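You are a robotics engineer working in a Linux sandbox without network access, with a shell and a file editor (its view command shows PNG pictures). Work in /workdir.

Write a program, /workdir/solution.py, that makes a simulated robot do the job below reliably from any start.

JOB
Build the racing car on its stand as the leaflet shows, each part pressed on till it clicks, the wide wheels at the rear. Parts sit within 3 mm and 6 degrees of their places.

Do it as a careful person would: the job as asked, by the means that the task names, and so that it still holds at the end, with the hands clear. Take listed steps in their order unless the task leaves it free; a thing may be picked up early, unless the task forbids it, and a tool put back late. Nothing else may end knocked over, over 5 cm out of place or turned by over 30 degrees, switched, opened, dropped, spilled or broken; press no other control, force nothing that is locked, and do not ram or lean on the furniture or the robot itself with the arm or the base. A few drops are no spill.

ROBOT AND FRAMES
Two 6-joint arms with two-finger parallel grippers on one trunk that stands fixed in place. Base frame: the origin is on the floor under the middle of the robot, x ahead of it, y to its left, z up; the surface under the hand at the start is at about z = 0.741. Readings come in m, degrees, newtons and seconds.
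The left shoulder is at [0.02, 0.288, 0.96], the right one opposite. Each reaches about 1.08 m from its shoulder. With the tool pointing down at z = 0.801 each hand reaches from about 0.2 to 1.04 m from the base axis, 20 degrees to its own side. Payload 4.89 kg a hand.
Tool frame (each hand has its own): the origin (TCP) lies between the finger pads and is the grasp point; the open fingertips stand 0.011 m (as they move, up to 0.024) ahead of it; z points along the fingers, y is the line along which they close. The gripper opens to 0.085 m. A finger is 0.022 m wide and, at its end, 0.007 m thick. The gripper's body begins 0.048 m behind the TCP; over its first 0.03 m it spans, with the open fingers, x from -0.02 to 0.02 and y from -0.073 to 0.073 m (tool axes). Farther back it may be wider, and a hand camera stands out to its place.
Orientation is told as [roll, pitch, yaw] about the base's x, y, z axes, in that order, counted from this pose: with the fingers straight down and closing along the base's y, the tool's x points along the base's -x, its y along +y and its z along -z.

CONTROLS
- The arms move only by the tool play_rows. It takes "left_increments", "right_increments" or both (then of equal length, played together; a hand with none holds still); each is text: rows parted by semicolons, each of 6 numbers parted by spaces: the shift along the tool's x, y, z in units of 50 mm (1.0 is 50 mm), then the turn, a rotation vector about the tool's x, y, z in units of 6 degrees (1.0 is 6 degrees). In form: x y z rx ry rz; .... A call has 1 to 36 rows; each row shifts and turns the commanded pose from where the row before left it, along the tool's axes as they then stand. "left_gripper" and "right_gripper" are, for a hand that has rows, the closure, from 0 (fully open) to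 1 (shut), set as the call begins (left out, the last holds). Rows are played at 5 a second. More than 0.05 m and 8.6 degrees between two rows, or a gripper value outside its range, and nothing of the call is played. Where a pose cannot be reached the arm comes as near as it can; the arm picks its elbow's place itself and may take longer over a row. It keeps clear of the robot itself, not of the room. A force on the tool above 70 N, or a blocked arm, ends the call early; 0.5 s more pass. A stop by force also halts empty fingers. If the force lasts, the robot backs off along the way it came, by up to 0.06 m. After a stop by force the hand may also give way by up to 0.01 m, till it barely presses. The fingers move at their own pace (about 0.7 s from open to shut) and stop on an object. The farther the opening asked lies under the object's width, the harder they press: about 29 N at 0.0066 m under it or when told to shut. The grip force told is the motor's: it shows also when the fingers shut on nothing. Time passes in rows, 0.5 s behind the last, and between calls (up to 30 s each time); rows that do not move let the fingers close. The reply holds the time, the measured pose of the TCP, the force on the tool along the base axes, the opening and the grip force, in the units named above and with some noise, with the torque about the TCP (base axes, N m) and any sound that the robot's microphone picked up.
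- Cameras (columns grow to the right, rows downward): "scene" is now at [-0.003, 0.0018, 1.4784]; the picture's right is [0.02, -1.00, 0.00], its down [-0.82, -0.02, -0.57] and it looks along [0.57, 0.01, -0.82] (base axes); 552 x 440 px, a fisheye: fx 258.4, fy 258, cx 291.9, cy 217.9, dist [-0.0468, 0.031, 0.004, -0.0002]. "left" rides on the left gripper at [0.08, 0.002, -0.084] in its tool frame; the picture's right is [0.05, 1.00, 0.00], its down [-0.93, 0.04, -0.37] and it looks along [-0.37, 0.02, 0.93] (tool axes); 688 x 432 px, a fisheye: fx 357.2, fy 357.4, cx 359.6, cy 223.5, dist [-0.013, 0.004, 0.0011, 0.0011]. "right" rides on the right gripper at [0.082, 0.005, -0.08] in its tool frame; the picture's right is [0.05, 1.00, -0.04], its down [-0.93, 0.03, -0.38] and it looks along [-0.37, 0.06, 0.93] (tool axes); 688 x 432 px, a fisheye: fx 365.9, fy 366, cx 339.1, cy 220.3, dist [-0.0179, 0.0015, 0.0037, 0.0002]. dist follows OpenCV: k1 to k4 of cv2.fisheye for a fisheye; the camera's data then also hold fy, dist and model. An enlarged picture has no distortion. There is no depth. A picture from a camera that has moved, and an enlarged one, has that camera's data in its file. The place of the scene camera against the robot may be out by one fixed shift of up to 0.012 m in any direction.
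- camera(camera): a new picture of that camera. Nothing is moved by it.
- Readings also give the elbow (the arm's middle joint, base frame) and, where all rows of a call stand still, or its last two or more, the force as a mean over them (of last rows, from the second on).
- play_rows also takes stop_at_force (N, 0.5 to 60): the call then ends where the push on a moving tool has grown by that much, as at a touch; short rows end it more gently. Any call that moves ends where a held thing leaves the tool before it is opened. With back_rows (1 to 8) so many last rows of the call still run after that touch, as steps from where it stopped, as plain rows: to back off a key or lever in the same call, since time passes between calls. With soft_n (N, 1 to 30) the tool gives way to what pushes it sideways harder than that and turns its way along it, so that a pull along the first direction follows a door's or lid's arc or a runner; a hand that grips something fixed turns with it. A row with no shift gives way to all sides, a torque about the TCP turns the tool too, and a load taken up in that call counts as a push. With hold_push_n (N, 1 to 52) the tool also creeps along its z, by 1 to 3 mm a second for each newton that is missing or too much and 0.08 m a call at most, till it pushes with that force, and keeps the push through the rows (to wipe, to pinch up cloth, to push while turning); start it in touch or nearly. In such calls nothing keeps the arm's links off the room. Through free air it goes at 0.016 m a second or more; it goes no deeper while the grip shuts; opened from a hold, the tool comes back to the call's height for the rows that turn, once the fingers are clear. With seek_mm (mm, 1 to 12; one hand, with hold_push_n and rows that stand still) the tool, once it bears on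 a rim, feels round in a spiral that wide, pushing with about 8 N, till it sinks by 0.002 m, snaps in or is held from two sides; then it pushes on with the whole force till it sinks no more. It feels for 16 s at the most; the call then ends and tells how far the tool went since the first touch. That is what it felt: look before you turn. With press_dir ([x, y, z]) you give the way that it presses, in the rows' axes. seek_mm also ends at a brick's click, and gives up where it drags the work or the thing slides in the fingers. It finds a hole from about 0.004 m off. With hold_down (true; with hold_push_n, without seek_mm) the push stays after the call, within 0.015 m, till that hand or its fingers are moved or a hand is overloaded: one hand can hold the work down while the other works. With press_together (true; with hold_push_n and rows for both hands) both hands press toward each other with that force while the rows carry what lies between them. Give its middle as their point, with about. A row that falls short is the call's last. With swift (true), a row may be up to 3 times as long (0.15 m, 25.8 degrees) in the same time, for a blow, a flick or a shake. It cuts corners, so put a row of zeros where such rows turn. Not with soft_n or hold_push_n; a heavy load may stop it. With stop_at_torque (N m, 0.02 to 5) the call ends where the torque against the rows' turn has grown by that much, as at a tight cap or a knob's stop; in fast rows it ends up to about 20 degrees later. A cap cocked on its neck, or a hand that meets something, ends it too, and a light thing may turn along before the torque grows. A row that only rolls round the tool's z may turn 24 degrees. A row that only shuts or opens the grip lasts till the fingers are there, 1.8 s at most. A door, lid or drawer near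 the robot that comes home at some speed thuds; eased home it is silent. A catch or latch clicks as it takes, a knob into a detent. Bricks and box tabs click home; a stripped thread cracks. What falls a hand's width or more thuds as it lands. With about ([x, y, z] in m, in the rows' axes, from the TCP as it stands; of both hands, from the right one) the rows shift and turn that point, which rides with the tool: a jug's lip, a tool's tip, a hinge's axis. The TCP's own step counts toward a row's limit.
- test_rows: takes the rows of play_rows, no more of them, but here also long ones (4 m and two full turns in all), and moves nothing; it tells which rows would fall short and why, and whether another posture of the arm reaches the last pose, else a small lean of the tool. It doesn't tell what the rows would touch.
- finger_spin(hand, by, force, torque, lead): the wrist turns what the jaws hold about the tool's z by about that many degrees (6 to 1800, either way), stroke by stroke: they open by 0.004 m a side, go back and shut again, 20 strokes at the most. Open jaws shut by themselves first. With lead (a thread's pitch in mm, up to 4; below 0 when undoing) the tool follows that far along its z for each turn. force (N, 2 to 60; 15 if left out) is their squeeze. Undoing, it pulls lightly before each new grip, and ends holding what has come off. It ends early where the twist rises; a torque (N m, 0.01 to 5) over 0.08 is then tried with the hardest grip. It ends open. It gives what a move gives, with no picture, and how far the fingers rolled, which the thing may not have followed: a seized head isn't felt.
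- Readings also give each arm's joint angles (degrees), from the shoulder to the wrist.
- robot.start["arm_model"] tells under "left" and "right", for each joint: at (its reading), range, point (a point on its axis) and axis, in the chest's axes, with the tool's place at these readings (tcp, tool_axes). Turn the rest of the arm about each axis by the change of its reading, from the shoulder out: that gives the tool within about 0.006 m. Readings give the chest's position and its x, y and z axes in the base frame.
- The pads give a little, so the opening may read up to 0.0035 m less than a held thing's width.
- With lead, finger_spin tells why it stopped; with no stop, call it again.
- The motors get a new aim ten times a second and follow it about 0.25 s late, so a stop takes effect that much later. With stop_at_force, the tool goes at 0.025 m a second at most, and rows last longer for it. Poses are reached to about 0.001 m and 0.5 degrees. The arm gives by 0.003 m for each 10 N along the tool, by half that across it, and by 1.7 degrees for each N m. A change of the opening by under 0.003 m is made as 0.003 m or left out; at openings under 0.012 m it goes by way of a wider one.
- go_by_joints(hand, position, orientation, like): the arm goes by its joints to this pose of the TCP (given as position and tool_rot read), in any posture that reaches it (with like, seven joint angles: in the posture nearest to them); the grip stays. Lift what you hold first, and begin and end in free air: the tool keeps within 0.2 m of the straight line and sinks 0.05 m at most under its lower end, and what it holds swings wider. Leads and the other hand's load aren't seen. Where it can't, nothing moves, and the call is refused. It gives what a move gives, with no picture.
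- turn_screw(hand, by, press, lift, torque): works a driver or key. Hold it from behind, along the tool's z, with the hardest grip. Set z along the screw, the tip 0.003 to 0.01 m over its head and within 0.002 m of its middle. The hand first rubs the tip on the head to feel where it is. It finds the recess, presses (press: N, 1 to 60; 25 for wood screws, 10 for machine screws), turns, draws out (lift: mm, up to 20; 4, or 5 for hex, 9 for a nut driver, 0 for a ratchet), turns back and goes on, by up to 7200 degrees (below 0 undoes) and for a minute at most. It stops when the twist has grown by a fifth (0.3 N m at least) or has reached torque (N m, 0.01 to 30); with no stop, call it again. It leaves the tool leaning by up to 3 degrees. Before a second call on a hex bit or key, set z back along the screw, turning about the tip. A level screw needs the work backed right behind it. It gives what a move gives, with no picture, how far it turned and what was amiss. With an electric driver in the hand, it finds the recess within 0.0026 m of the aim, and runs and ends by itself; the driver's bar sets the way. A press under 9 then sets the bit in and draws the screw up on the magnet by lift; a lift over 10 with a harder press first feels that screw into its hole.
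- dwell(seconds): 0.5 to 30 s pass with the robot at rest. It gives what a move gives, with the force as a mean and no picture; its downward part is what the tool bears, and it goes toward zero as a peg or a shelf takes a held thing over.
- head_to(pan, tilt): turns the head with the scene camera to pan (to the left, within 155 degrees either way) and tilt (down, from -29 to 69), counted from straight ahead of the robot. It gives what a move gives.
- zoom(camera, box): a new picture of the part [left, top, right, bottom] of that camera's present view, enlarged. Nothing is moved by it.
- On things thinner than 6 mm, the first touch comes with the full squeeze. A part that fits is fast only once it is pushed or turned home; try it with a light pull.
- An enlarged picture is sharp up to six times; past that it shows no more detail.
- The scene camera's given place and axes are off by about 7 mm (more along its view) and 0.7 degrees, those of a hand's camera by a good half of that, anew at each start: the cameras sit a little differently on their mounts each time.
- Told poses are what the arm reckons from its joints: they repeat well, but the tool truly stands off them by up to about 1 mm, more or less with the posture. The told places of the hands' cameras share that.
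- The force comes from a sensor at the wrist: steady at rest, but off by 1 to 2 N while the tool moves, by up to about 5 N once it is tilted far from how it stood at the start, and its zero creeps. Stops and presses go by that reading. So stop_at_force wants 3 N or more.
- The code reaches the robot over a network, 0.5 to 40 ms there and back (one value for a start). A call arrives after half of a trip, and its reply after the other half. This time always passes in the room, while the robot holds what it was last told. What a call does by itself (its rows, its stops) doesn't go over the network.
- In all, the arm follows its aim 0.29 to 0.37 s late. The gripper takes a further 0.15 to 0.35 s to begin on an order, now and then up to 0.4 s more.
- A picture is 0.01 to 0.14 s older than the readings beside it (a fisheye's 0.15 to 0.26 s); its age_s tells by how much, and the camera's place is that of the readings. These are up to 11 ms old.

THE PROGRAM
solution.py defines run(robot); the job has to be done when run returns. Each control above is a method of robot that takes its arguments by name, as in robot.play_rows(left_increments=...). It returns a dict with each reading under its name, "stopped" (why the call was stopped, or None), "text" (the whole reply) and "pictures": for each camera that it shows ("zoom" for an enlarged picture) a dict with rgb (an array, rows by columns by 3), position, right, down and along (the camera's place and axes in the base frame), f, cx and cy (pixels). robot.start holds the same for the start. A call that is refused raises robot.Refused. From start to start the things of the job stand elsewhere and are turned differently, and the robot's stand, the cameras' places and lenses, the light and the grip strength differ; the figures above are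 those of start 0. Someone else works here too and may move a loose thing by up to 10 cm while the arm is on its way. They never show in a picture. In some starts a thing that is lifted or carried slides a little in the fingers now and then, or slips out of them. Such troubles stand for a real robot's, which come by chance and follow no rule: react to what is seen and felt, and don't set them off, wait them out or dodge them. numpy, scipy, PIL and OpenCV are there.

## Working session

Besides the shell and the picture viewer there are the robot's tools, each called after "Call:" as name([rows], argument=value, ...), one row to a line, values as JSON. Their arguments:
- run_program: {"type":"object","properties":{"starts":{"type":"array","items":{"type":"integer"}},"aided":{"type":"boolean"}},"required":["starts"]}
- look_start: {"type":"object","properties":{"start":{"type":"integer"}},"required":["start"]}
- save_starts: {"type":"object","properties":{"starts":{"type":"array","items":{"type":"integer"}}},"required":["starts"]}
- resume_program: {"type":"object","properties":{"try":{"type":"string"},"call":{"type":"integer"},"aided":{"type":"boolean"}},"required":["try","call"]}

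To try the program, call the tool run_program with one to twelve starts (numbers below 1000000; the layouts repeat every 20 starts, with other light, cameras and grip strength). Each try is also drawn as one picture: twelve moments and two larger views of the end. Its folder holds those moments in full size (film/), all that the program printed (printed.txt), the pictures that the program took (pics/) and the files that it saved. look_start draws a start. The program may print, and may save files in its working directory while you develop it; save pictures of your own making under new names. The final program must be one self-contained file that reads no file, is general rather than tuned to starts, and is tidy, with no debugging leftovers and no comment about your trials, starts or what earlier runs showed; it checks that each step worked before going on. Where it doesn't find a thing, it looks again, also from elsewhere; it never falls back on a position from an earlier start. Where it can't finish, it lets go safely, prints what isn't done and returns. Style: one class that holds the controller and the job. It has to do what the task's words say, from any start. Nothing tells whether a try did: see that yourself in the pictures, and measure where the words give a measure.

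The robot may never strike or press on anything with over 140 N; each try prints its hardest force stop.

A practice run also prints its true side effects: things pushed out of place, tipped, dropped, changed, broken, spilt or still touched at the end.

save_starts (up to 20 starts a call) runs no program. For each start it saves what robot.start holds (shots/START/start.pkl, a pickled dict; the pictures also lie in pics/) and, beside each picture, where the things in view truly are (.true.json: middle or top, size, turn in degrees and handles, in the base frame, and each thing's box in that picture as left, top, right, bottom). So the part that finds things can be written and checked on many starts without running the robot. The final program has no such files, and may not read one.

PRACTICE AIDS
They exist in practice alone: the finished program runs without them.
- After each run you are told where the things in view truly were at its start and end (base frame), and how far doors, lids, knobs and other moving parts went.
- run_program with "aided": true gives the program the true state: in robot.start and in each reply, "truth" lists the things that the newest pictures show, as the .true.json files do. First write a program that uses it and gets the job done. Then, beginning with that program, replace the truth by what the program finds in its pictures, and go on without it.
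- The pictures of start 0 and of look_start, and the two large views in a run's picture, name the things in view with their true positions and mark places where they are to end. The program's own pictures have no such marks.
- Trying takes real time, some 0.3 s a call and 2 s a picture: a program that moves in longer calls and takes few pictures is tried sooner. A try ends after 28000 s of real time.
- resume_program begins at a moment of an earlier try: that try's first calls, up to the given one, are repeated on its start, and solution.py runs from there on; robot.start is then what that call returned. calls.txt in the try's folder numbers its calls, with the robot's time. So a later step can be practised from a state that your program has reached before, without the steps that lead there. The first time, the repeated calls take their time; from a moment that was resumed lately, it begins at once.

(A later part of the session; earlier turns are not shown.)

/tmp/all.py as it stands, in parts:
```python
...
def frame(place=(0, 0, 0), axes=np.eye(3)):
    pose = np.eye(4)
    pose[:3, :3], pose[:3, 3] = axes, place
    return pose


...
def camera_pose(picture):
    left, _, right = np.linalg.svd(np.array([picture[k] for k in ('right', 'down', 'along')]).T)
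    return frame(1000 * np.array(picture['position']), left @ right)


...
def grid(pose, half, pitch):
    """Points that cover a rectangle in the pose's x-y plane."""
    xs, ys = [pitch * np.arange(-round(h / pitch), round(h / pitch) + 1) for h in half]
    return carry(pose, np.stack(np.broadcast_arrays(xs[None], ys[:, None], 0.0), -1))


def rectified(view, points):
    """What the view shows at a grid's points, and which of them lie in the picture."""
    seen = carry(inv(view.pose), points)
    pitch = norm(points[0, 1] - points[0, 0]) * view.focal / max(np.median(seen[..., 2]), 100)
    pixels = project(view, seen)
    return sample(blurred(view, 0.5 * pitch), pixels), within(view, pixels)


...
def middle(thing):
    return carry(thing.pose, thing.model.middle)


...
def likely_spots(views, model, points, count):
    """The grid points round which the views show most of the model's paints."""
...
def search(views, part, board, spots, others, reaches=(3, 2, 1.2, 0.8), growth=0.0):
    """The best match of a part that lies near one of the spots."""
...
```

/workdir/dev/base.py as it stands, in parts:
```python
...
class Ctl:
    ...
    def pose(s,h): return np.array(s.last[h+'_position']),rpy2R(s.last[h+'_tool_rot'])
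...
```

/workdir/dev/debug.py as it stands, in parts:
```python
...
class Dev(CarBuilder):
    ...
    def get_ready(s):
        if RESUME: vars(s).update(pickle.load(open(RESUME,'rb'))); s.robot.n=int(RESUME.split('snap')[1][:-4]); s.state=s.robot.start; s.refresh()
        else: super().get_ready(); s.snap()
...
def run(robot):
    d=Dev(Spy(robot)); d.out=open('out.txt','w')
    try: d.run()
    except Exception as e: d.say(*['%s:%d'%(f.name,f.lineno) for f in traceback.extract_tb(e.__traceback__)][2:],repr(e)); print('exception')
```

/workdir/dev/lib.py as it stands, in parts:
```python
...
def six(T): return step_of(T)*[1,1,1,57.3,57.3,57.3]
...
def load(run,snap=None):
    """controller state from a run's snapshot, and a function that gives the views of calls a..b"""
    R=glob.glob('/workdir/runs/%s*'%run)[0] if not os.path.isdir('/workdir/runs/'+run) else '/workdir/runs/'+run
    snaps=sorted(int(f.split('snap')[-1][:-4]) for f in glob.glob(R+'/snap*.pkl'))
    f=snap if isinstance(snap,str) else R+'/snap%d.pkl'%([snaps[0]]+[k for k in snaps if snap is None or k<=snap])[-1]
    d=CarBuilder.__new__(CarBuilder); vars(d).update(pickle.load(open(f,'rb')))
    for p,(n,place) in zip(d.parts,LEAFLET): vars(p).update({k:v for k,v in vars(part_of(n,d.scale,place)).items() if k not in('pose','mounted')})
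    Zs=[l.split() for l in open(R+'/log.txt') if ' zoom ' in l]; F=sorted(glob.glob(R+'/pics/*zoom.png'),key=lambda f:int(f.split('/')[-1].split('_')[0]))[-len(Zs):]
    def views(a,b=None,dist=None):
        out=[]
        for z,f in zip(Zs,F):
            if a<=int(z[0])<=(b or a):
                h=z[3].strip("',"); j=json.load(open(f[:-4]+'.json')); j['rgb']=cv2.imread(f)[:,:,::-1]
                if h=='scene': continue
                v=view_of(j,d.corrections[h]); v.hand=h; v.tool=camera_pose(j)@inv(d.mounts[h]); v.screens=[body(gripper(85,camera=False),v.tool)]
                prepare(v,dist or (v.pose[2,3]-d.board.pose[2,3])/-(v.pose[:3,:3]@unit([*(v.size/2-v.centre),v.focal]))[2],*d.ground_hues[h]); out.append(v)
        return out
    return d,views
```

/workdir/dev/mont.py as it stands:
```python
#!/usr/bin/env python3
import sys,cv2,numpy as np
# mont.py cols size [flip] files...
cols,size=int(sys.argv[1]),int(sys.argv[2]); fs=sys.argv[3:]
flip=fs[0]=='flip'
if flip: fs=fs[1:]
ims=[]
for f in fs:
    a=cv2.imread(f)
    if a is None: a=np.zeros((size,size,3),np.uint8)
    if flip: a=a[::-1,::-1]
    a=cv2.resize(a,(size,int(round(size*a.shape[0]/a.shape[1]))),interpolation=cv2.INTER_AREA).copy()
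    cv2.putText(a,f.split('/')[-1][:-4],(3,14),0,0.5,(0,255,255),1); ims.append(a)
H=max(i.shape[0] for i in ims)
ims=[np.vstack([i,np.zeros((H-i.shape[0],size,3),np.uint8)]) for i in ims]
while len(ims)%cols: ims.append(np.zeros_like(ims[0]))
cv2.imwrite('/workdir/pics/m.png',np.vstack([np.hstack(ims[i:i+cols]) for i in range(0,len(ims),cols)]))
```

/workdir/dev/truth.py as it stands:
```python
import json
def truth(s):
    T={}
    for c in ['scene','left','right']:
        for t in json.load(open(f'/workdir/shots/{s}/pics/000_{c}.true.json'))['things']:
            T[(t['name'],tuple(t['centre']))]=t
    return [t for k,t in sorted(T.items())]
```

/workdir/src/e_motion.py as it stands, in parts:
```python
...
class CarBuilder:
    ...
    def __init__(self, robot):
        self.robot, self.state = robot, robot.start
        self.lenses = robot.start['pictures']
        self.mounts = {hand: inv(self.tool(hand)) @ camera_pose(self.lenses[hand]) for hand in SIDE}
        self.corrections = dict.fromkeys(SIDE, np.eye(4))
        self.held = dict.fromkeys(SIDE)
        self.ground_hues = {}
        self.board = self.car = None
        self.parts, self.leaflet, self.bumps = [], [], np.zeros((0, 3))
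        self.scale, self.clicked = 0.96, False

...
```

```bash
cd /workdir/runs; grep -E -A9 '^#(39[0-9]|40[0-9]) (pick)' 022_start5/out.txt | cut -c1-170; grep -E '^(41[3-7]|44[1-3]|46[4-6]) ' 022_start5/log.txt | cut -c1-190; echo; grep -E ' car \[' 022_start5/out.txt | awk '{printf "%s; ", $0}' | tr -s ' ' | cut -c1-1100; echo; grep -B8 -A1 'TROUBLE mount' 022_start6/out.txt | cut -c1-170; echo; sed -n 2,14p 022_start1/out.txt | cut -c1-170
```

```text
#403 pick rear wheel left w55.3+14 tip [-8.6  0.   6. ] z [-1.  0.  0.] x [0. 0. 1.] slant 0 0
#409   held w54.8 fix [-0.04 -0.02 -0.26  0.25  0.04 -0.01] match 0.65
#413   sight [ 0.73 -0.17 -0.95 -0.02 -0.13 -0.27] m [0.61 0.68 0.68 0.36 0.29 0.29]
#413   car [-0.1  -0.97 -0.01  0.13] m0.47 len100
#417 TROUBLE mount:1822 line_up:2021 line_up:1803 bear_on:1811 travel:1299 settle:1212 the hand met something
#423   sight [-0.13  0.18 -0.11  0.02  0.14  0.11] m [0.75 0.75 0.75 0.34 0.66 0.24]
#433 inspect rear wheel [ 591. -175.  781.] up [1. 0. 0.] moved 1.7 0 [-0.6 -0.  -0.3] m0.93
#433 pick rear wheel left w55.3+14 tip [-8.6  0.   6. ] z [-1.  0.  0.] x [0. 0. 1.] slant 0 0
#440   held w54.8 fix [-0.04  0.1  -0.45  0.26  0.06 -0.01] match 0.65
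#443 TROUBLE mount:1822 line_up:2021 line_up:1790 go:1307 travel:1299 settle:1212 the hand met something
413 zoom {'camera': 'left', 'box': [203, 135, 500, 432]}
414 play t994 left_i=3 stop_a=6 l p[ 615.1 -145.7  834.8] r[ -0.4   0.3 -27.9] F[-0.4 -0.2 -0.5] T[ 0.03 -0.06  0.  ] w54.8 g94  
415 play t996 left_i=10 stop_a=6 l p[ 615.3 -145.9  806.8] r[ -0.4   0.3 -27.9] F[-0.6 -0.5 -0.7] T[ 0.05 -0.1  -0.01] w54.8 g94  
416 play t1000 right_=15 right_=1.0 r p[ 763.3 -228.4  849.1] r[ 21.4  20.6 -19.6] F[-0.6 -1.   2.4] T[ 0.05 -0.23 -0.12] w0.0 g78  
417 play t1001 right_=6 stop_a=6 r p[ 763.7 -229.4  848. ] r[ 21.4  20.6 -19.6] F[-1.2 -0.9  2.4] T[-0.07 -0.18 -0.09] w0.0 g76 stopped in row 3 (right hand): force 
441 play t1080 left_i=6 l p[ 600.8 -176.5  896.7] r[  0.   0. 170.] F[-0.4 -0.4 -1.2] T[ 0.04 -0.07 -0.02] w54.8 g78  
442 play t1086 left_i=24 l p[ 615.5 -146.3  896.8] r[  0.1  -0.1 -27.8] F[-0.5 -0.6 -1.1] T[ 0.07 -0.08 -0.02] w54.8 g78  
443 play t1087 left_i=18 stop_a=6 l p[ 615.2 -146.6  894.1] r[  0.1   0.  -27.8] F[-1.2 -0.8  0.1] T[ 0.11 -0.05 -0.01] w54.8 g79 stopped in row 3 (left hand): force 
464 play t1159 left_i=6 l p[ 601.1 -177.8  896. ] r[  0.2  -0.3 170.3] F[-0.4 -0.9 -1. ] T[ 0.1  -0.06 -0.03] w54.8 g76  
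465 play t1164 left_i=24 l p[ 615.8 -145.5  896. ] r[  0.3  -0.1 -27.7] F[-0.3 -0.9 -0.9] T[ 0.12 -0.05 -0.02] w54.8 g76  
466 play t1166 left_i=18 stop_a=6 l p[ 615.3 -145.5  892.7] r[  0.3   0.  -27.7] F[-1.5 -0.5 -0.9] T[ 0.08 -0.03 -0.01] w54.8 g76 stopped in row 3 (left hand): force 

#42 survey scale 0.9891 car [ 741.37 -93.3 752.82 -116.83] bumps 196 missing []; #79 car [-0.04 -0.22 -0.4 0.03] m0.66 len622; #82 car [ 0. -0.09 -0.15 0.02] m0.63 len679; #114 car [ 0.24 -0.42 -0.17 0.06] m0.50 len623; #117 car [ 0.34 0.05 0.12 -0.01] m0.50 len584; #203 car [-0.55 1.39 0.59 0.05] m0.68 len1270; #206 car [-0.17 -0.15 0.31 0. ] m0.66 len910; #232 car [-0.04 -0.72 0.12 -0.36] m0.60 len935; #235 car [-0.07 0.11 0.06 -0.02] m0.62 len645; #260 car [-0.68 -0.8 -0.1 -0.11] m0.50 len608; #263 car [ 0.88 0.13 -0.36 0.21] m0.55 len740; #291 car [-0.48 0.03 0.37 -0.47] m0.63 len1146; #293 car [-0.04 0. 0.21 0. ] m0.58 len1036; #315 car [-0.16 0.09 -0.35 0.02] m0.65 len666; #318 car [ 0.18 0.08 0.19 -0.04] m0.69 len418; #355 car [ 0.47 -0.24 -0.16 -0.24] m0.59 len954; #358 car [ 0. -0.46 0.12 0.08] m0.59 len767; #379 car [-0.21 -0.15 -0.51 0.16] m0.61 len621; #382 car [ 0.02 -0.09 -0.28 0.02] m0.69 len577; #413 car [-0.1 -0.97 -0.01 0.13] m0.47 len100; 

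#393 snap t914 cpu105
#399 inspect gearbox [ 816. -407.  769.] up [0. 0. 1.] moved 1.6 1 [-0.  -0.4  0.3] m0.80
#399 pick gearbox right w27.5+14 tip [0.  0.  5.9] z [ 0.  0. -1.] x [-1.  0.  0.] slant 0 0
#405   held w27.5 fix [ 0.13 -0.39 -0.01  0.08  0.01  0.28] match 0.67
#409   sight [-0.21  0.54 -0.54  0.08 -0.34  0.  ] m [0.57 0.57 0.58 0.39 0.34 0.42]
#409   car [ 0.3  -0.52 -0.54  0.01] m0.66 len738
#411   sight [ 0.46  0.45  0.28  0.08 -0.22 -0.33] m [0.56 0.62 0.44 0.29 0.33 0.61]
#411   car [ 0.3  -0.29  0.13  0.02] m0.64 len762
#467 TROUBLE mount:1835 it did not find its seat
#471   sight [ 0.44 -0.21 -2.96 -0.27 -0.85 -0.23] m [0.36 0.6  0.59 0.3  0.41 0.3 ]

#42 snap t69 cpu53
#49 inspect radiator [911.  42. 755.] up [1.   0.   0.01] moved 0.7 1 [ 0.4 -0.8 -0.4] m0.53
#49 pick radiator left w14.0+14 tip [1.5 0.4 7. ] z [-0.97 -0.26  0.  ] x [-0.3  1.   0. ] slant 15 15
#56   held w14.1 fix [ 0.   -0.08  0.46 -0.1  -0.04 -0.05] match 0.77
#59   sight [ 1.17 -0.07 -2.58  0.25  0.97  0.02] m [0.64 0.68 0.75 0.46 0.64 0.46]
#69 inspect radiator [837. 142. 766.] up [1.   0.   0.01] moved 3.3 1 [ 0.6  0.1 -0.4] m0.63
#69 pick radiator left w24.6+14 tip [2.2 0.  9.8] z [-0.71  0.   -0.71] x [ 0.7  0.  -0.7] slant 44 45
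#72 TROUBLE pick:2009 pick:1735 it is no longer where it lay
#79 inspect radiator NOT THERE [837. 142. 766.] m-0.22
#91 inspect radiator [815.  47. 767.] up [-1.   -0.02 -0.06] moved 1.5 180 [ 0.3 -0.1 -0.8] m0.63
#91 pick radiator left w24.6+8 tip [2.9 0.  9.1] z [-0.71  0.   -0.71] x [ 0.7  0.  -0.7] slant 48 45
#99   held w24.4 fix [-0.03  0.08 -0.12 -0.05  0.08  0.01] match 0.47
#103   sight [-0.34  0.11  0.16  0.33  0.97 -0.37] m [0.62 0.67 0.36 0.48 0.23 0.33]
```

```bash
cd /workdir/runs; cat > ../dev/feel.py <<'E'
#!/usr/bin/env python3
import sys,re,numpy as np
R,a,b=sys.argv[1],int(sys.argv[2]),int(sys.argv[3]); P=None; prev=None
for l in open('/workdir/runs/%s/log.txt'%R):
    w=l.split()
    if w[0].isdigit() and ' p[' in l:
        p=np.array(l.split(' p[')[1].split(']')[0].split(),float)
        if a<=int(w[0])<=b and int(w[3].split('=')[1])>18:
            P=prev if P is None else P; print(w[0],(p-P).round(1),end='; ')
        prev=p
print()
E
chmod +x ../dev/feel.py; ../dev/feel.py 022_start6 411 440; grep -B4 -E 'tries [2-9]' 022_start*/out.txt | cut -c10-130 | sed 's/.out.txt//'; ../dev/feel.py 022_start5 117 140; ../dev/feel.py 022_start6 80 105
```

```text
412 [ 0.2 -0.3 -4.5]; 416 [-0.7 -2.3 -3.1]; 419 [ 0.7  1.1 -2. ]; 423 [ 2.1 -1.1 -3. ]; 426 [-0.7  0.4 -4.1]; 429 [ 0.1 -1.4 -4. ]; 432 [-0.6  0.4 -4.1]; 436 [ 2.   0.2 -3.1]; 439 [-1.3 -0.8 -4.1]; 
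3-#459   car [ 0.4  -0.8  -0.14 -0.19] m0.52 len184
3-#463   car [-0.98  1.23  0.12  0.17] m0.52 len1731
3-#466   sight [ 0.33 -0.18 -0.02 -0.04  0.06 -0.24] m [0.52 0.53 0.35 0.12 0.3  0.41]
3-#466   car [ 2.69 -0.35 -0.03 -1.07] m0.34 len88
3:#482   touch at [ 0.65 -1.92 -0.09 -0.27 -0.07  0.05] tries 5

5-#114   sight [-0.05  0.13 -0.12 -1.01 -0.2  -0.48] m [0.67 0.62 0.61 0.36 0.38 0.53]
5-#114   car [ 0.24 -0.42 -0.17  0.06] m0.50 len623
5-#117   sight [-0.22  0.03 -0.12  0.03  0.06  0.01] m [0.74 0.76 0.76 0.4  0.45 0.52]
5-#117   car [ 0.34  0.05  0.12 -0.01] m0.50 len584
5:#136   touch at [-0.77  0.01  1.24 -0.45  0.06  0.15] tries 7

6-#79   sight [ 2.3  -0.06 -2.85 -0.2  -1.51  0.23] m [0.5  0.64 0.66 0.33 0.29 0.49]
6-#79   car [ 0.18  0.1   0.11 -0.07] m0.57 len661
6-#82   sight [ 0.04 -0.07  0.02 -0.08 -0.03  0.05] m [0.66 0.65 0.65 0.27 0.28 0.49]
6-#82   car [-0.06  0.25  0.    0.02] m0.54 len420
6:#99   touch at [ 1.61  1.02 -0.74 -0.07  0.01 -0.19] tries 6
118 [ 0.4  0.3 -4.9]; 121 [-0.5 -1.5 -3.3]; 124 [ 0.6  0.8 -4.9]; 127 [ 1.3 -0.4 -3.2]; 130 [-1.8  0.7 -3.2]; 133 [ 0.9 -1.4 -3.3]; 136 [ 0.1  0.9 -8.8]; 
83 [ 0.   0.  -5.5]; 86 [-1.3 -1.  -5.4]; 89 [ 0.6  1.9 -5.4]; 92 [ 1.5 -1.1 -5.5]; 95 [-1.8  0.7 -5.5]; 99 [  0.3  -2.2 -10.9]; 
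```

```bash
cd /workdir/runs; ../dev/mont.py 3 420 022_start3/v0459* 022_start3/v0466* 022_start6/v0082*; grep '^#449 pick\|#45. pick' 022_start3/out.txt
```

```text
(no output)
```

View /workdir/pics/m.png

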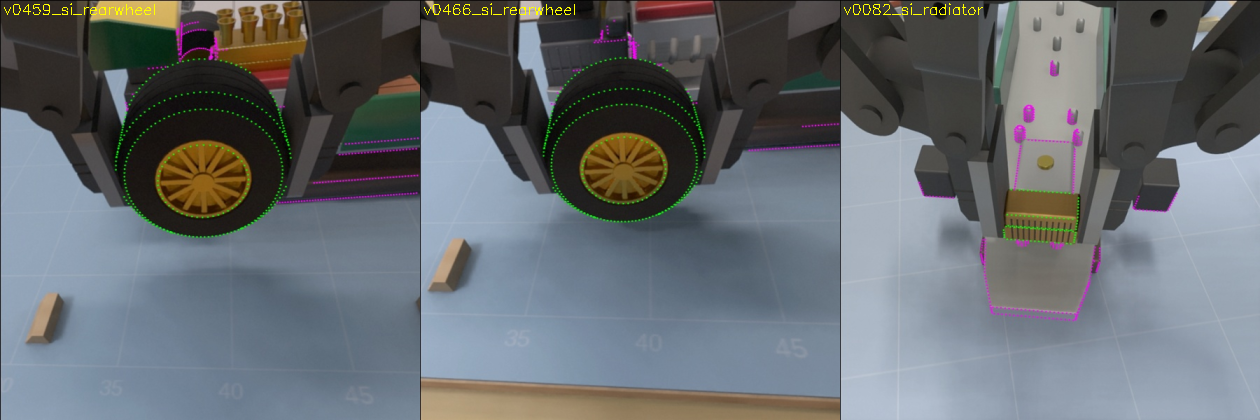

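```bash
cd /workdir/dev; grep -A1 'NOT THERE' ../runs/022_start5/out.txt | cut -c1-150; cat > replay.py <<'E'
"""runs the current get_ready on the pictures that a run took (as long as the same pictures are asked for)"""
from lib import *
import lib
def replay(run):
    R='/workdir/runs/'+run; F=sorted(glob.glob(R+'/pics/*zoom.png'),key=lambda f:int(f.split('/')[-1].split('_')[0]))
    st=pickle.load(open('/workdir/shots/%s/start.pkl'%run.split('start')[1],'rb'))
    class D(CarBuilder):
        def go(s,*a): pass
        def park(s,*a): pass
        def viewpoint(s,*a): pass
        def tool(s,h): return camera_pose(json.load(open(F[max(s.k-s.back,0)][:-4]+'.json')))@inv(s.mounts[h]) if hasattr(s,'mounts') else super().tool(h)
        def look(s,*a):
            s.back=0; v=super().look(*a); s.back=1; s.V.append(v); return v
    def zoom(**a):
        f=F[d.k]; d.k+=1; j=json.load(open(f[:-4]+'.json')); j['rgb']=cv2.imread(f)[:,:,::-1]; return {'pictures':{'zoom':j}}
    d=D(Record(start=st,zoom=zoom,head_to=lambda **a:st,dwell=lambda **a:st)); d.k=d.back=0; d.V=[]
    try: d.get_ready()
    except (RuntimeError,IndexError) as e: print(e)
    return d
def top(d,V,z=0,pitch=1.5,more=170):
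    pts=grid(d.board.pose@frame(z*Z),d.board.half+more,pitch); L=[]
    for v in V:
        t,s=rectified(v,pts); L.append(np.ma.array(t,mask=np.repeat(~s[...,None],3,2)))
    return np.ma.median(np.ma.stack(L),0).filled(0).clip(0,255).astype(np.uint8)[:,:,::-1].transpose(1,0,2)[::-1,::-1].copy()
E
cat > t_tmp.py <<'E'
from replay import *
d=replay('022_start2'); V=d.V[-16:]; print(six(d.board.pose),d.board.half,[six(c) for c in d.corrections.values()])
cv2.imwrite('/workdir/pics/m.png',top(d,V,20))
sp=likely_spots(V,d.car.model,grid(d.board.pose@frame(12*Z),d.board.half,4),5); print(np.array(sp))
for s in sp+[np.array([685,14,772.])]:
    f=search(V,d.car,d.board,[s],d.leaflet,(5,3,2,1.2,.8),.04); print(f.merit,middle(f))
E
python3 t_tmp.py
```

```text
#94 inspect seat NOT THERE [792. 149. 774.] m-0.25
#106 inspect seat [759.  61. 774.] up [0. 0. 1.] moved 0.3 1 [ 0.3  0.5 -0.2] m0.76
the car was not found
[710.26  34.02 760.     0.     0.     9.77] [178.87 403.79] [array([-1.77, -1.01,  6.26, -0.36, -0.02,  0.2 ]), array([-2.5 , -3.74, -0.83, -0.36,  0.22, -0.24])]
[[592.14 -10.68 772.  ]
 [761.64  18.51 772.  ]
 [544.42 -63.55 772.  ]
 [662.41   5.48 772.  ]
 [529.48  23.18 772.  ]]
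0.08932165077899279 [641.73   6.56 786.76]
0.13921608576391598 [712.9   17.99 786.65]
-0.06805402024278304 [586.65 -85.07 782.03]
0.6896017127654028 [684.77  13.87 787.27]
-0.07380816559944317 [572.71  60.85 775.9 ]
0.6895628836541636 [684.77  13.87 787.27]
```

View /workdir/pics/m.png

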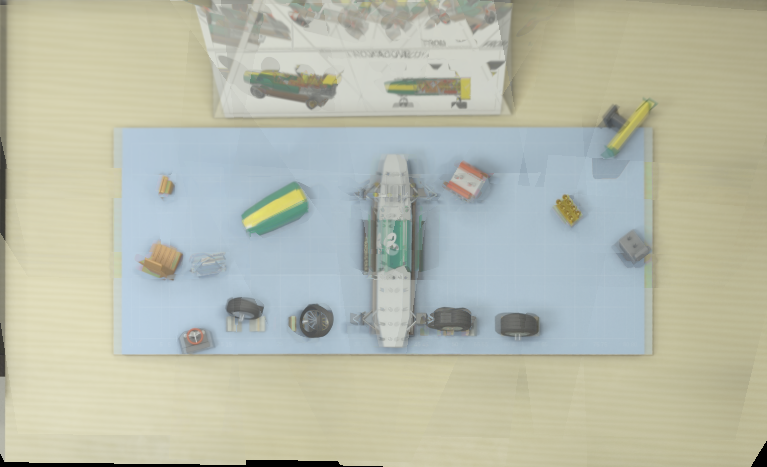

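```bash
cd /workdir && wc -l src/* && cat src/a_geom.py src/b_models.py
```

```text
  244 src/a_geom.py
  218 src/b_models.py
  201 src/c_vision.py
  282 src/c_vision2.py
  187 src/d_arm.py
  175 src/e_motion.py
  216 src/f_seeing.py
  438 src/g_job.py
 1961 total
"""Builds the racing car kit on its stand.

Lengths are in millimetres, angles in radians, and poses are 4 x 4 matrices.
Every thing is known as a set of convex solids. Their edges are matched to the
pictures to find its pose, and their surfaces keep the hands clear of it.
"""
from functools import lru_cache
from itertools import islice, product
from types import SimpleNamespace as Record

import cv2
import numpy as np
from numpy.lib.stride_tricks import sliding_window_view
from numpy.linalg import inv, norm
from scipy.linalg import block_diag
from scipy.spatial import ConvexHull, KDTree
from scipy.spatial.distance import cdist
from scipy.spatial.transform import Rotation

X, Y, Z = np.eye(3)
DEG = np.pi / 180


# ---------------------------------------------------------------- poses

def unit(v):
    v = np.asarray(v, float)
    return v / np.maximum(norm(v, axis=-1, keepdims=True), 1e-12)


def frame(place=(0, 0, 0), axes=np.eye(3)):
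    pose = np.eye(4)
    pose[:3, :3], pose[:3, 3] = axes, place
    return pose


def turn(vector):
    return frame(axes=cv2.Rodrigues(np.asarray(vector, float))[0])


def turn_of(pose):
    return Rotation.from_matrix(pose[:3, :3]).as_rotvec()


def carry(pose, points):
    return points @ pose[:3, :3].T + pose[:3, 3]


def nudge(step):
    """The pose for six numbers: a shift and a rotation vector."""
    return frame(step[:3]) @ turn(step[3:6])


def step_of(pose):
    return np.r_[pose[:3, 3], turn_of(pose)]


def heading(angle):
    return np.array([np.cos(angle), np.sin(angle), 0.0])


def across(axis):
    """Two unit vectors square to the axis and to each other."""
    first = unit(np.cross(Y if abs(axis[1]) < 0.9 * norm(axis) else Z, axis))
    return first, np.cross(unit(axis), first)


# ---------------------------------------------------------------- shapes

def solid(paint, points, rounding=0.0, seen=1.0):
    """The hull of the points, grown by the rounding; seen weighs its edges."""
    return Record(paint=paint, points=np.array(points, float), rounding=rounding, seen=seen)


def box(paint, xs, ys, zs, rounding=0.0, seen=1.0):
    spans = [(-s, s) if np.isscalar(s) else sorted(s) for s in (xs, ys, zs)]
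    corners = product(*[(low + rounding, high - rounding) for low, high in spans])
    return solid(paint, list(corners), rounding, seen)


def mirrored(paint, points, rounding=0.0, seen=1.0):
    return solid(paint, [(x, s * y, z) for x, y, z in points for s in (-1, 1)], rounding, seen)


def ring(centre, axis, radius, count):
    u, v = across(np.asarray(axis, float))
    angles = np.arange(count)[:, None] * 2 * np.pi / count
    return np.asarray(centre) + radius * (np.cos(angles) * u + np.sin(angles) * v)


def lathed(paint, foot, axis, profile, count=12, seen=1.0):
    rings = [ring(foot + height * axis, axis, radius, count) for radius, height in profile]
    return solid(paint, np.vstack(rings), 0.0, seen)


def rods(paint, path, radius, seen=1.0):
    path = np.array(path, float)
    return [solid(paint, np.vstack([ring(p, b - a, 0.01, 3) for p in (a, b)]), radius, seen)
            for a, b in zip(path, path[1:])]


def facets(piece):
    """A solid's bounding planes, and its edges as ends and face normals."""
    hull = ConvexHull(piece.points)
    edges, bevels = [], []
    for i, neighbours in enumerate(hull.neighbors):
        for k, j in enumerate(neighbours):
            first, second = hull.equations[i, :3], hull.equations[j, :3]
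            if i < j and first @ second < 0.99999:
                a, b = piece.points[np.delete(hull.simplices[i], k)]
                edges.append((a, b, first, second))
                if piece.rounding > 0.6:
                    bevels.append(np.r_[unit(first + second), -unit(first + second) @ a])
    planes = np.unique(np.round(np.vstack([hull.equations] + bevels), 5) + 0.0, axis=0)
    return planes - [0, 0, 0, piece.rounding], edges


def skin(piece, spacing):
    """Evenly spread points on a solid's faces, each with its normal."""
    hull = ConvexHull(piece.points)
    corners = piece.points[hull.simplices]
    sides = corners[:, 1:] - corners[:, :1]
    areas = np.cumsum(norm(np.cross(sides[:, 0], sides[:, 1]), axis=1)) / 2
    order = np.arange(int(areas[-1] / spacing ** 2)) + 0.5
    face = np.searchsorted(areas, order * spacing ** 2)
    share = order[:, None] * [0.7548777, 0.5698403] % 1
    share = np.where(share.sum(1, keepdims=True) > 1, 1 - share, share)
    normals = hull.equations[face, :3]
    points = corners[face, 0] + np.einsum('nk,nkd->nd', share, sides[face])
    return np.hstack([points + piece.rounding * normals, normals])


def shape(pieces, scale=1.0, spacing=1.5):
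    """Samples a set of solids for matching, sight lines and clearances."""
    pieces = [solid(p.paint, p.points * scale, p.rounding * scale, p.seen) for p in pieces]
    planes, lines, faces = [], [], []
    for index, piece in enumerate(pieces):
        bounds, edges = facets(piece)
        planes.append(bounds)
        for a, b, first, second in edges:
            length = norm(b - a)
            if length > 0.45:
                count = max(1, round(length / spacing))
                crease = -0.4 < first @ second < 0.82
                sharp = crease * (1.0 if piece.rounding < 0.6 else 0.15)
                row = np.r_[unit(b - a), first, second, piece.rounding, sharp,
                            piece.seen * length / count, index]
                points = a + (np.arange(count)[:, None] + 0.5) / count * (b - a)
                lines.append(np.hstack([points, np.tile(row, (count, 1))]))
        points = skin(piece, 1.4 * spacing)
        faces.append(np.c_[points, np.full(len(points), index)])
    lines, faces = np.vstack(lines), np.vstack(faces)

    def exposed(points, owner):
        buried = np.zeros(len(points), bool)
        for index, bounds in enumerate(planes):
            buried |= (owner != index) & ((points @ bounds[:, :3].T + bounds[:, 3]).max(1) < 0)
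        return ~buried

    outward = unit(lines[:, 6:9] + lines[:, 9:12])
    rim = lines[:, :3] + lines[:, 12:13] * outward
    keep = exposed(rim + 0.05 * outward, lines[:, 15])
    lines, rim = lines[keep], rim[keep]
    faces = faces[exposed(faces[:, :3] + 0.05 * faces[:, 3:6], faces[:, 6])]
    centres = np.array([(p.points.min(0) + p.points.max(0)) / 2 for p in pieces])
    cloud = np.vstack([rim, faces[:, :3]])
    middle = (cloud.min(0) + cloud.max(0)) / 2
    return Record(
        planes=planes, centres=centres, middle=middle, radius=norm(cloud - middle, axis=1).max(),
        reaches=np.array([norm(p.points - c, axis=1).max() + p.rounding
                          for p, c in zip(pieces, centres)]),
        at=lines[:, :3], tangent=lines[:, 3:6], first=lines[:, 6:9], second=lines[:, 9:12],
        rounding=lines[:, 12], sharp=lines[:, 13], weight=lines[:, 14],
        owner=lines[:, 15].astype(int), rim=rim, cloud=cloud,
        spots=faces[:, :3], normals=faces[:, 3:6], spot_owner=faces[:, 6].astype(int),
        coarse=cloud[np.unique((cloud // 3) @ [1, 1e3, 1e6], return_index=True)[1]],
        corners=np.vstack([p.points for p in pieces]),
        paints=[p.paint for p in pieces], sketches={})


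def hidden(model, points, eyes, owner=None):
    """Which sight lines from the points to the eyes the model cuts, in its own frame."""
    rays = eyes - points
    ways = unit(rays)
    ahead = ways @ model.centres.T - np.sum(ways * points, 1)[:, None]
    apart = (np.sum(points ** 2, 1)[:, None] - 2 * points @ model.centres.T
             + np.sum(model.centres ** 2, 1) - np.maximum(ahead, 0) ** 2)
    near = apart < model.reaches ** 2
    if owner is not None:
        near[np.arange(len(points)), owner] = False
    cut = np.zeros(len(points), bool)
    for index in np.flatnonzero(near.any(0)):
        rows = np.flatnonzero(near[:, index] & ~cut)
        planes = model.planes[index]
        height = planes[:, :3] @ points[rows].T + planes[:, 3:] + 0.03
        slope = planes[:, :3] @ rays[rows].T + 1e-9
        when = -height / slope
        enters = np.where(slope < 0, when, 0).max(0, initial=0)
        cut[rows] = enters < np.where(slope > 0, when, 1).min(0, initial=1)
    return cut


def contour(model, eye):
    """Edge samples that face the eye: their numbers, places and weights."""
    rays = eye - model.at
    first = np.einsum('nd,nd->n', rays, model.first) > 0
    second = np.einsum('nd,nd->n', rays, model.second) > 0
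    outline = first != second
    weight = model.weight * np.where(outline, 1.0, 0.5 * first * model.sharp)
    rows = np.flatnonzero(weight > 0)
    side = unit(np.cross(model.tangent[rows], rays[rows]))
    side *= np.sign(np.sum(side * (model.first[rows] + model.second[rows]), 1))[:, None]
    points = np.where(outline[rows, None], model.at[rows] + model.rounding[rows, None] * side,
                      model.rim[rows])
    return rows, points, weight[rows]


def gap(model, pose, points, least=25.0):
    """How near the points come to a model, if nearer than the least given."""
    local = carry(inv(pose), points)
    squares = (local ** 2).sum(1)
    for planes, centre, reach in zip(model.planes, model.centres, model.reaches):
        near = local[squares - 2 * local @ centre + centre @ centre < (reach + max(least, 0)) ** 2]
        least = (planes[:, :3] @ near.T + planes[:, 3:]).max(0).min(initial=least)
    return least


def rests(model, is_round=False):
    """The poses in which a model lies still on z = 0, the most upright first."""
    hull = ConvexHull(model.cloud)
    corners = model.cloud[hull.vertices] - model.spots.mean(0)
    ups = []
    for up in sorted(-hull.equations[:, :3], key=lambda up: -(corners @ up).min()):
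        known = any(abs(up[2] - old[2]) < 0.1 if is_round else up @ old > 0.94 for old in ups)
        if not known:
            tipped = unit(ring(up, up, 0.07, 16))
            if (corners @ tipped.T).min(0).max() < (corners @ up).min() + 0.03:
                ups.append(up)
    poses = []
    for up in sorted(ups, key=lambda up: abs(up[2]) if is_round else -up[2]):
        up = np.array([norm(up[:2]), 0, up[2]]) if is_round else up
        pose = frame(axes=np.array([*across(up), up])) @ frame(-model.middle)
        poses.append(frame(-carry(pose, model.cloud)[:, 2].min() * Z) @ pose)
    return poses


# ---------------------------------------------------------------- the kit
# Nominal sizes; their common scale is measured. The car's x points to its rear
# and its z up from the stand's foot. A part has the car's axes and its origin
# between its holes; a wheel's z points outward along its axle.

BOARD = np.array([170.0, 415.0])
BOARD_THICKNESS = 12.0
OPEN = 85
PAINTS = {  # hues against the board's own, and how widely they scatter
    'grey': ([-0.34, -0.02, -0.1], [0.08, 0.04, 0.3]),
    'slate': ([-0.26, -0.03, -0.66], [0.11, 0.04, 0.28]),
    'black': ([-0.33, -0.03, -1.18], [0.11, 0.05, 0.38]),
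    'steel': ([-0.08, -0.01, -0.33], [0.14, 0.03, 0.24]),
    'green': ([0.04, 0.39, -0.86], [0.22, 0.17, 0.28]),
    'yellow': ([-1.54, 0.43, -0.24], [0.35, 0.14, 0.25]),
    'gold': ([-1.5, 0.33, -0.85], [0.5, 0.14, 0.32]),
    'tan': ([-1.2, -0.02, -0.68], [0.24, 0.11, 0.33]),
    'red': ([-1.39, -0.51, -0.64], [0.3, 0.2, 0.25]),
}
FRONT_AXLE, REAR_AXLE, HUB_FACE = -84, 106, 54


def pegs(paint, places):
    profile = [(2.4, 0), (2.4, 5.8), (1.3, 7)]
    return [lathed(paint, np.array(place), Z, profile, 10) for place in places]


def holes(places):
    return [lathed('black', np.array([x, y, 0]), Z, [(2.8, -0.1), (2.8, 0.2)], seen=2)
            for x, y in places]


def chassis():
    outline = [(-144, 16), (-130, 20.4), (-95, 24.9), (-51, 27), (100, 27), (145, 17)]
    pieces = [mirrored('grey', [(x, y, z) for x, y in outline for z in (30, 36)]),
              box('black', (-107, 126), 28.5, (0, 14), 2, seen=0.2),
              box('grey', (-98, -66.3), 12, (35, 48), 2.5)]
    pieces += pegs('grey', [(x, 0, 36) for x in (0, 24, 63, 91, 112, 134)])
    for s in (-1, 1):
        pairs = [(-114, 7), (-54, 14), (-39, 11), (44, 13)]
        pieces += pegs('grey', [(x, s * y, 36) for x, y in pairs])
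        pieces.append(box('green', (-47, 36), (23 * s, 27 * s), (30, 58), 1))
        for x in (FRONT_AXLE, REAR_AXLE):
            pieces.append(box('black', (x - 7.8, x + 7.8), (39.2 * s, 53.8 * s), (34.3, 49.7), 0.4))
            wishbone = [(x - 13, 25 * s, 36), (x, 41 * s, 42), (x + 13, 25 * s, 36)]
            pieces += rods('steel', wishbone, 1.2, seen=0)
    return pieces


def radiator():
    return ([box('tan', 5.9, 13, (0, 8), 0.3), box('tan', 6, 12.9, (8, 14.8), 1)]
            + holes([(0, -7), (0, 7)]))


def seat():
    back = [(10.2, 17.9, 10), (20.3, 17.9, 10), (15, 18, 42), (20.1, 18, 42)]
    return [box('tan', 22, 20, (0, 8.2), 0.3), box('tan', (-22, 20), 20, (8, 11.3), 1.5),
            mirrored('tan', back, 2)]


def dashboard():
    panel = [(x, y, z) for x in (-6.6, 3.3) for y, z in [(20.5, 8.5), (20.5, 25.6), (11.9, 32.4)]]
    steering = ring((13, 0, 21), X, 11.1, 14)
    dials = [lathed('grey', np.array([3.8, y, 26]), X, [(r, -0.1), (r, 0.2)])
             for y, r in [(0, 4), (11, 3), (-11, 3)]]
    return ([box('black', 7, 21, (0, 8), 0.3), mirrored('black', panel, 0.5)] + dials
            + rods('red', [*steering, steering[0]], 1.4, seen=0.5))


def hoop():
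    half = [(0, 18, 8), (0, 17.4, 45.5), (0, 8.6, 61.5)]
    tube = half + [(0, 0, 63)] + [(x, -y, z) for x, y, z in half[::-1]]
    return ([box('steel', 6.4, 22, (0, 10.8), 0.5), box('steel', 6, 17.1, (6, 44.5), 1)]
            + rods('steel', tube, 2.2))


def engine():
    block = [(x, y, z) for x in (-22.3, 22.3) for y, z in [(14.7, 8.5), (22.5, 20.5), (22.2, 27.5)]]
    covers = [box('red', 21.9, (13.2 * s, 22.9 * s), (28, 32.8), 1.2) for s in (-1, 1)]
    return ([box('grey', 22.9, 15, (0, 8), 0.3), mirrored('grey', block, 0.5)] + covers
            + pegs('grey', [(-11, 0, 28), (11, 0, 28)]))


def intake():
    trumpets = [lathed('gold', np.array([x, y, 0]), Z, [(2.2, 15), (3.7, 23.7), (3.7, 24)], 10, 0.3)
                for x in (-15, -5, 5, 15) for y in (-6, 6)]
    return [box('gold', 20, 11.4, (0, 15), 0.3)] + trumpets


def gearbox():
    return ([box('slate', 21, 14, (0, 8.2), 0.3), box('slate', 21, 14, (8, 20), 1.6),
             box('slate', (-21, -11), 14, (19, 28), 2.5)]
            + pegs('slate', [(-1, 0, 20), (13, 0, 20)]))


def wing():
    blade = [(-16.3, 43.5, 34.6), (-16.3, 43.5, 40.7), (15.5, 43.5, 36.5), (15.5, 43.5, 43.1)]
    plate = [(-16.9, 32), (-16.9, 42.8), (6.2, 47.9), (17.8, 47.9), (17.8, 32.1)]
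    ends = [solid('green', [(x, s * y, z) for x, z in plate for y in (44.1, 46)]) for s in (-1, 1)]
    return [box('black', 14, 13, (0, 8), 0.3), box('black', 11.1, 5, (7, 36), 1),
            mirrored('yellow', blade, 1)] + ends


def nose():
    sections = [(-90, 16.3, 16.1), (-76, 20.3, 20.2), (-41, 24.7, 25), (6, 26.9, 27.9)]
    shell = [(x, w * np.cos(a) ** 0.6, h * np.sin(a) ** 0.6)
             for x, w, h in sections for a in np.linspace(0, np.pi / 2, 9)]
    stripe = [(x, y * w, z * h + 0.1) for x, w, h in sections
              for y, z in [(0.383, 0.96), (0.383, 0.988), (0.19, 1), (0, 1)]]
    return [mirrored('green', shell), mirrored('yellow', stripe)]


def wheel(paint, radius, half):
    tyre = [(radius - 3, -half), (radius, 3 - half), (radius, half - 3), (radius - 3, half)]
    hub = [(15.2, -half - 0.2), (14.5, half + 0.2)]
    axle = [(2.45, half), (2.45, half + 9), (1.45, half + 10)]
    return [lathed('black', 0 * Z, Z, tyre, 36), lathed(paint, 0 * Z, Z, hub, 24, seen=0.6),
            lathed('grey', 0 * Z, -Z, axle, seen=3)]


def diameters(width):
    return [(heading(angle * DEG), (0, 0, 0), width, 0) for angle in (90, 75, 105, 60, 120)]


def kind(pieces, jaws, twins=1, ups=(Z,)):
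    """jaws: closing axis, middle of the grip, width and cost of each way to hold a part.

    twins: how many turns about z leave it the same. ups: what mostly points up as it lies.
    """
    twins = [turn(2 * np.pi * k / twins * Z) for k in range(twins)]
    return Record(pieces=pieces, jaws=jaws, round=len(twins) > 2, twins=twins,
                  ups=[carry(twin, up) for twin in twins for up in ups])


KIT = {
    'chassis': kind(chassis(), [(Y, (6, 0, 50), 56, 0)]),
    'nose': kind(nose(), [(Y, (-8, 0, 10), 53, 0), (Y, (-30, 0, 10), 50.5, 2),
                          (Z, (-20, 0, 13.3), 26.6, 1)]),
    'wing': kind(wing(), [(X, (-0.4, 0, 39), 33.8, 0), (Y, (4, 0, 16), 10, 1),
                          (Y, (0, 0, 6), 26, 2), (Z, (0, 0, 21.8), 43.6, 1)], 1, [X, Z]),
    'engine': kind(engine(), [(Y, (0, 0, 25), 46, 0), (X, (0, 0, 20), 45.7, 2),
                              (Z, (0, 0, 17), 34, 2)], 2),
    'rear wheel': kind(wheel('gold', 27.95, 13), diameters(55.9), 24, [X]),
    'front wheel': kind(wheel('steel', 24.9, 9.5), diameters(49.8), 24, [X]),
    'dashboard': kind(dashboard(), [(X, (3.65, 0, 21), 21.5, 0), (Y, (-1.5, 0, 17), 42, 0),
                                    (Z, (-1.5, 0, 16.4), 32.9, 1)], 1, [X, Z]),
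    'seat': kind(seat(), [(Y, (16, 0, 33), 40, 0.5), (Y, (4, 0, 10), 40, 0),
                          (X, (0, 0, 5), 44, 2), (Z, (17, 0, 22), 44, 2)]),
    'intake': kind(intake(), [(Y, (0, 0, 11), 22.8, 0), (X, (0, 0, 9), 40, 1),
                              (Z, (0, 0, 12), 24, 3)], 2),
    'gearbox': kind(gearbox(), [(Y, (0, 0, 12), 28, 0), (X, (0, 0, 11), 42, 1),
                                (Z, (-8, 0, 14), 28, 2)]),
    'radiator': kind(radiator(), [(Y, (0, 0, 8), 26, 0), (X, (0, 0, 8), 12, 1),
                                  (Z, (0, 0, 7.4), 14.8, 1)], 2, [X, Z]),
    'hoop': kind(hoop(), [(Y, (0, 0, 36), 39.5, 0), (X, (0, 0, 30), 12, 0.5),
                          (Y, (0, 0, 5), 44, 1), (Z, (0, 0, 32.6), 65.2, 2)], 2),
}
LEAFLET = [
    ('radiator', (-114, 0, 36)),
    ('seat', (12, 0, 36)), ('dashboard', (-39, 0, 36)),
    ('engine', (77, 0, 36)), ('hoop', (44, 0, 36)),
    ('intake', (77, 0, 64)), ('gearbox', (123, 0, 36)),
    ('wing', (129, 0, 56)), ('nose', (-54, 0, 36)),
    ('rear wheel', (REAR_AXLE, -67, 42)), ('front wheel', (FRONT_AXLE, -63.5, 42)),
    ('rear wheel', (REAR_AXLE, 67, 42)), ('front wheel', (FRONT_AXLE, 63.5, 42)),
]


def part_of(name, scale, place=(0, 0, 0)):
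    """A part of the kit with its seat on the car. Where it lies isn't known yet."""
    part = Record(**vars(KIT[name]), name=name, model=shape(KIT[name].pieces, scale),
                  pose=None, last_seen=None, mounted=False, mistakes=[], grips=None)
    part.lies = rests(part.model, part.round)[:1 if name == 'chassis' else None]
    part.jaws = [(axis, scale * np.array(centre), scale * width, cost)
                 for axis, centre, width, cost in part.jaws]
    side = np.sign(place[1])
    part.seat = frame(scale * np.array(place), np.c_[Z, side * X, side * Y] if side else np.eye(3))
    return part


def fingertip(opening):
    """How far the fingertips stand ahead of the TCP."""
    return np.sqrt(57.5 ** 2 - (opening / 2 - 5.7) ** 2) - 33.0


def fingers(opening):
    tip, pieces = fingertip(opening), []
    pad = [(6.25 + 4.7 * np.cos(a), 4.7 - 4.7 * np.sin(a)) for a in np.linspace(0, np.pi / 2, 5)]
    back = [(6, 6.25), (11.6, 6.25), (13.6, 11.15), (13.6, 39), (6, 39)]
    for s in (-1, 1):
        layers = [[(x, y, z) for x, z in pad + [(10.95, 37.4)] for y in layer]
                  for layer in [(0.05, 1.55), (1.55, 6.65)]]
        for points in layers + [[(6.8, y, z) for y, z in back]]:
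            pieces.append(solid('black', [(k * x, s * (opening / 2 + y), tip - z)
                                          for x, y, z in points for k in (-1, 1)]))
    return pieces


@lru_cache(maxsize=None)
def gripper(opening, camera=True):
    """An envelope of the hand, for an opening in whole millimetres."""
    tip, half, wide = fingertip(opening), opening / 2, 63 + 12 * opening / 85
    pieces = [lathed('black', 0 * Z, -Z, [(40, 100), (44, 290)]),
              box('black', (-57, 0), 24, (-122, -81))]
    if camera:
        pieces += [box('black', (58, 106), 24, (-124, -76)), box('black', (0, 80), 20, (-132, -98))]
    for s in (-1, 1):
        back = [(half + 6, tip - 6), (half + 12, tip - 6), (half + 14, tip - 11),
                (half + 14, tip - 39), (half + 6, tip - 39)]
        links = [(half + 1, tip - 39), (half + 16, tip - 39), (half + 33, tip - 55), (wide, -75),
                 (wide, -98), (0, -98), (0, -48)]
        pad = product([(8.5, 0), (11, 2.5), (11, 38)], (-1, 1), (half, half + 7.5))
        pieces += [solid('black', [(k * x, s * y, tip - z) for (x, z), k, y in pad]),
                   solid('black', [(x, s * y, z) for x in (-7, 7) for y, z in back]),
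                   solid('black', [(x, s * y, z) for x in (-20, 20) for y, z in links])]
    return shape(pieces, spacing=9)
```

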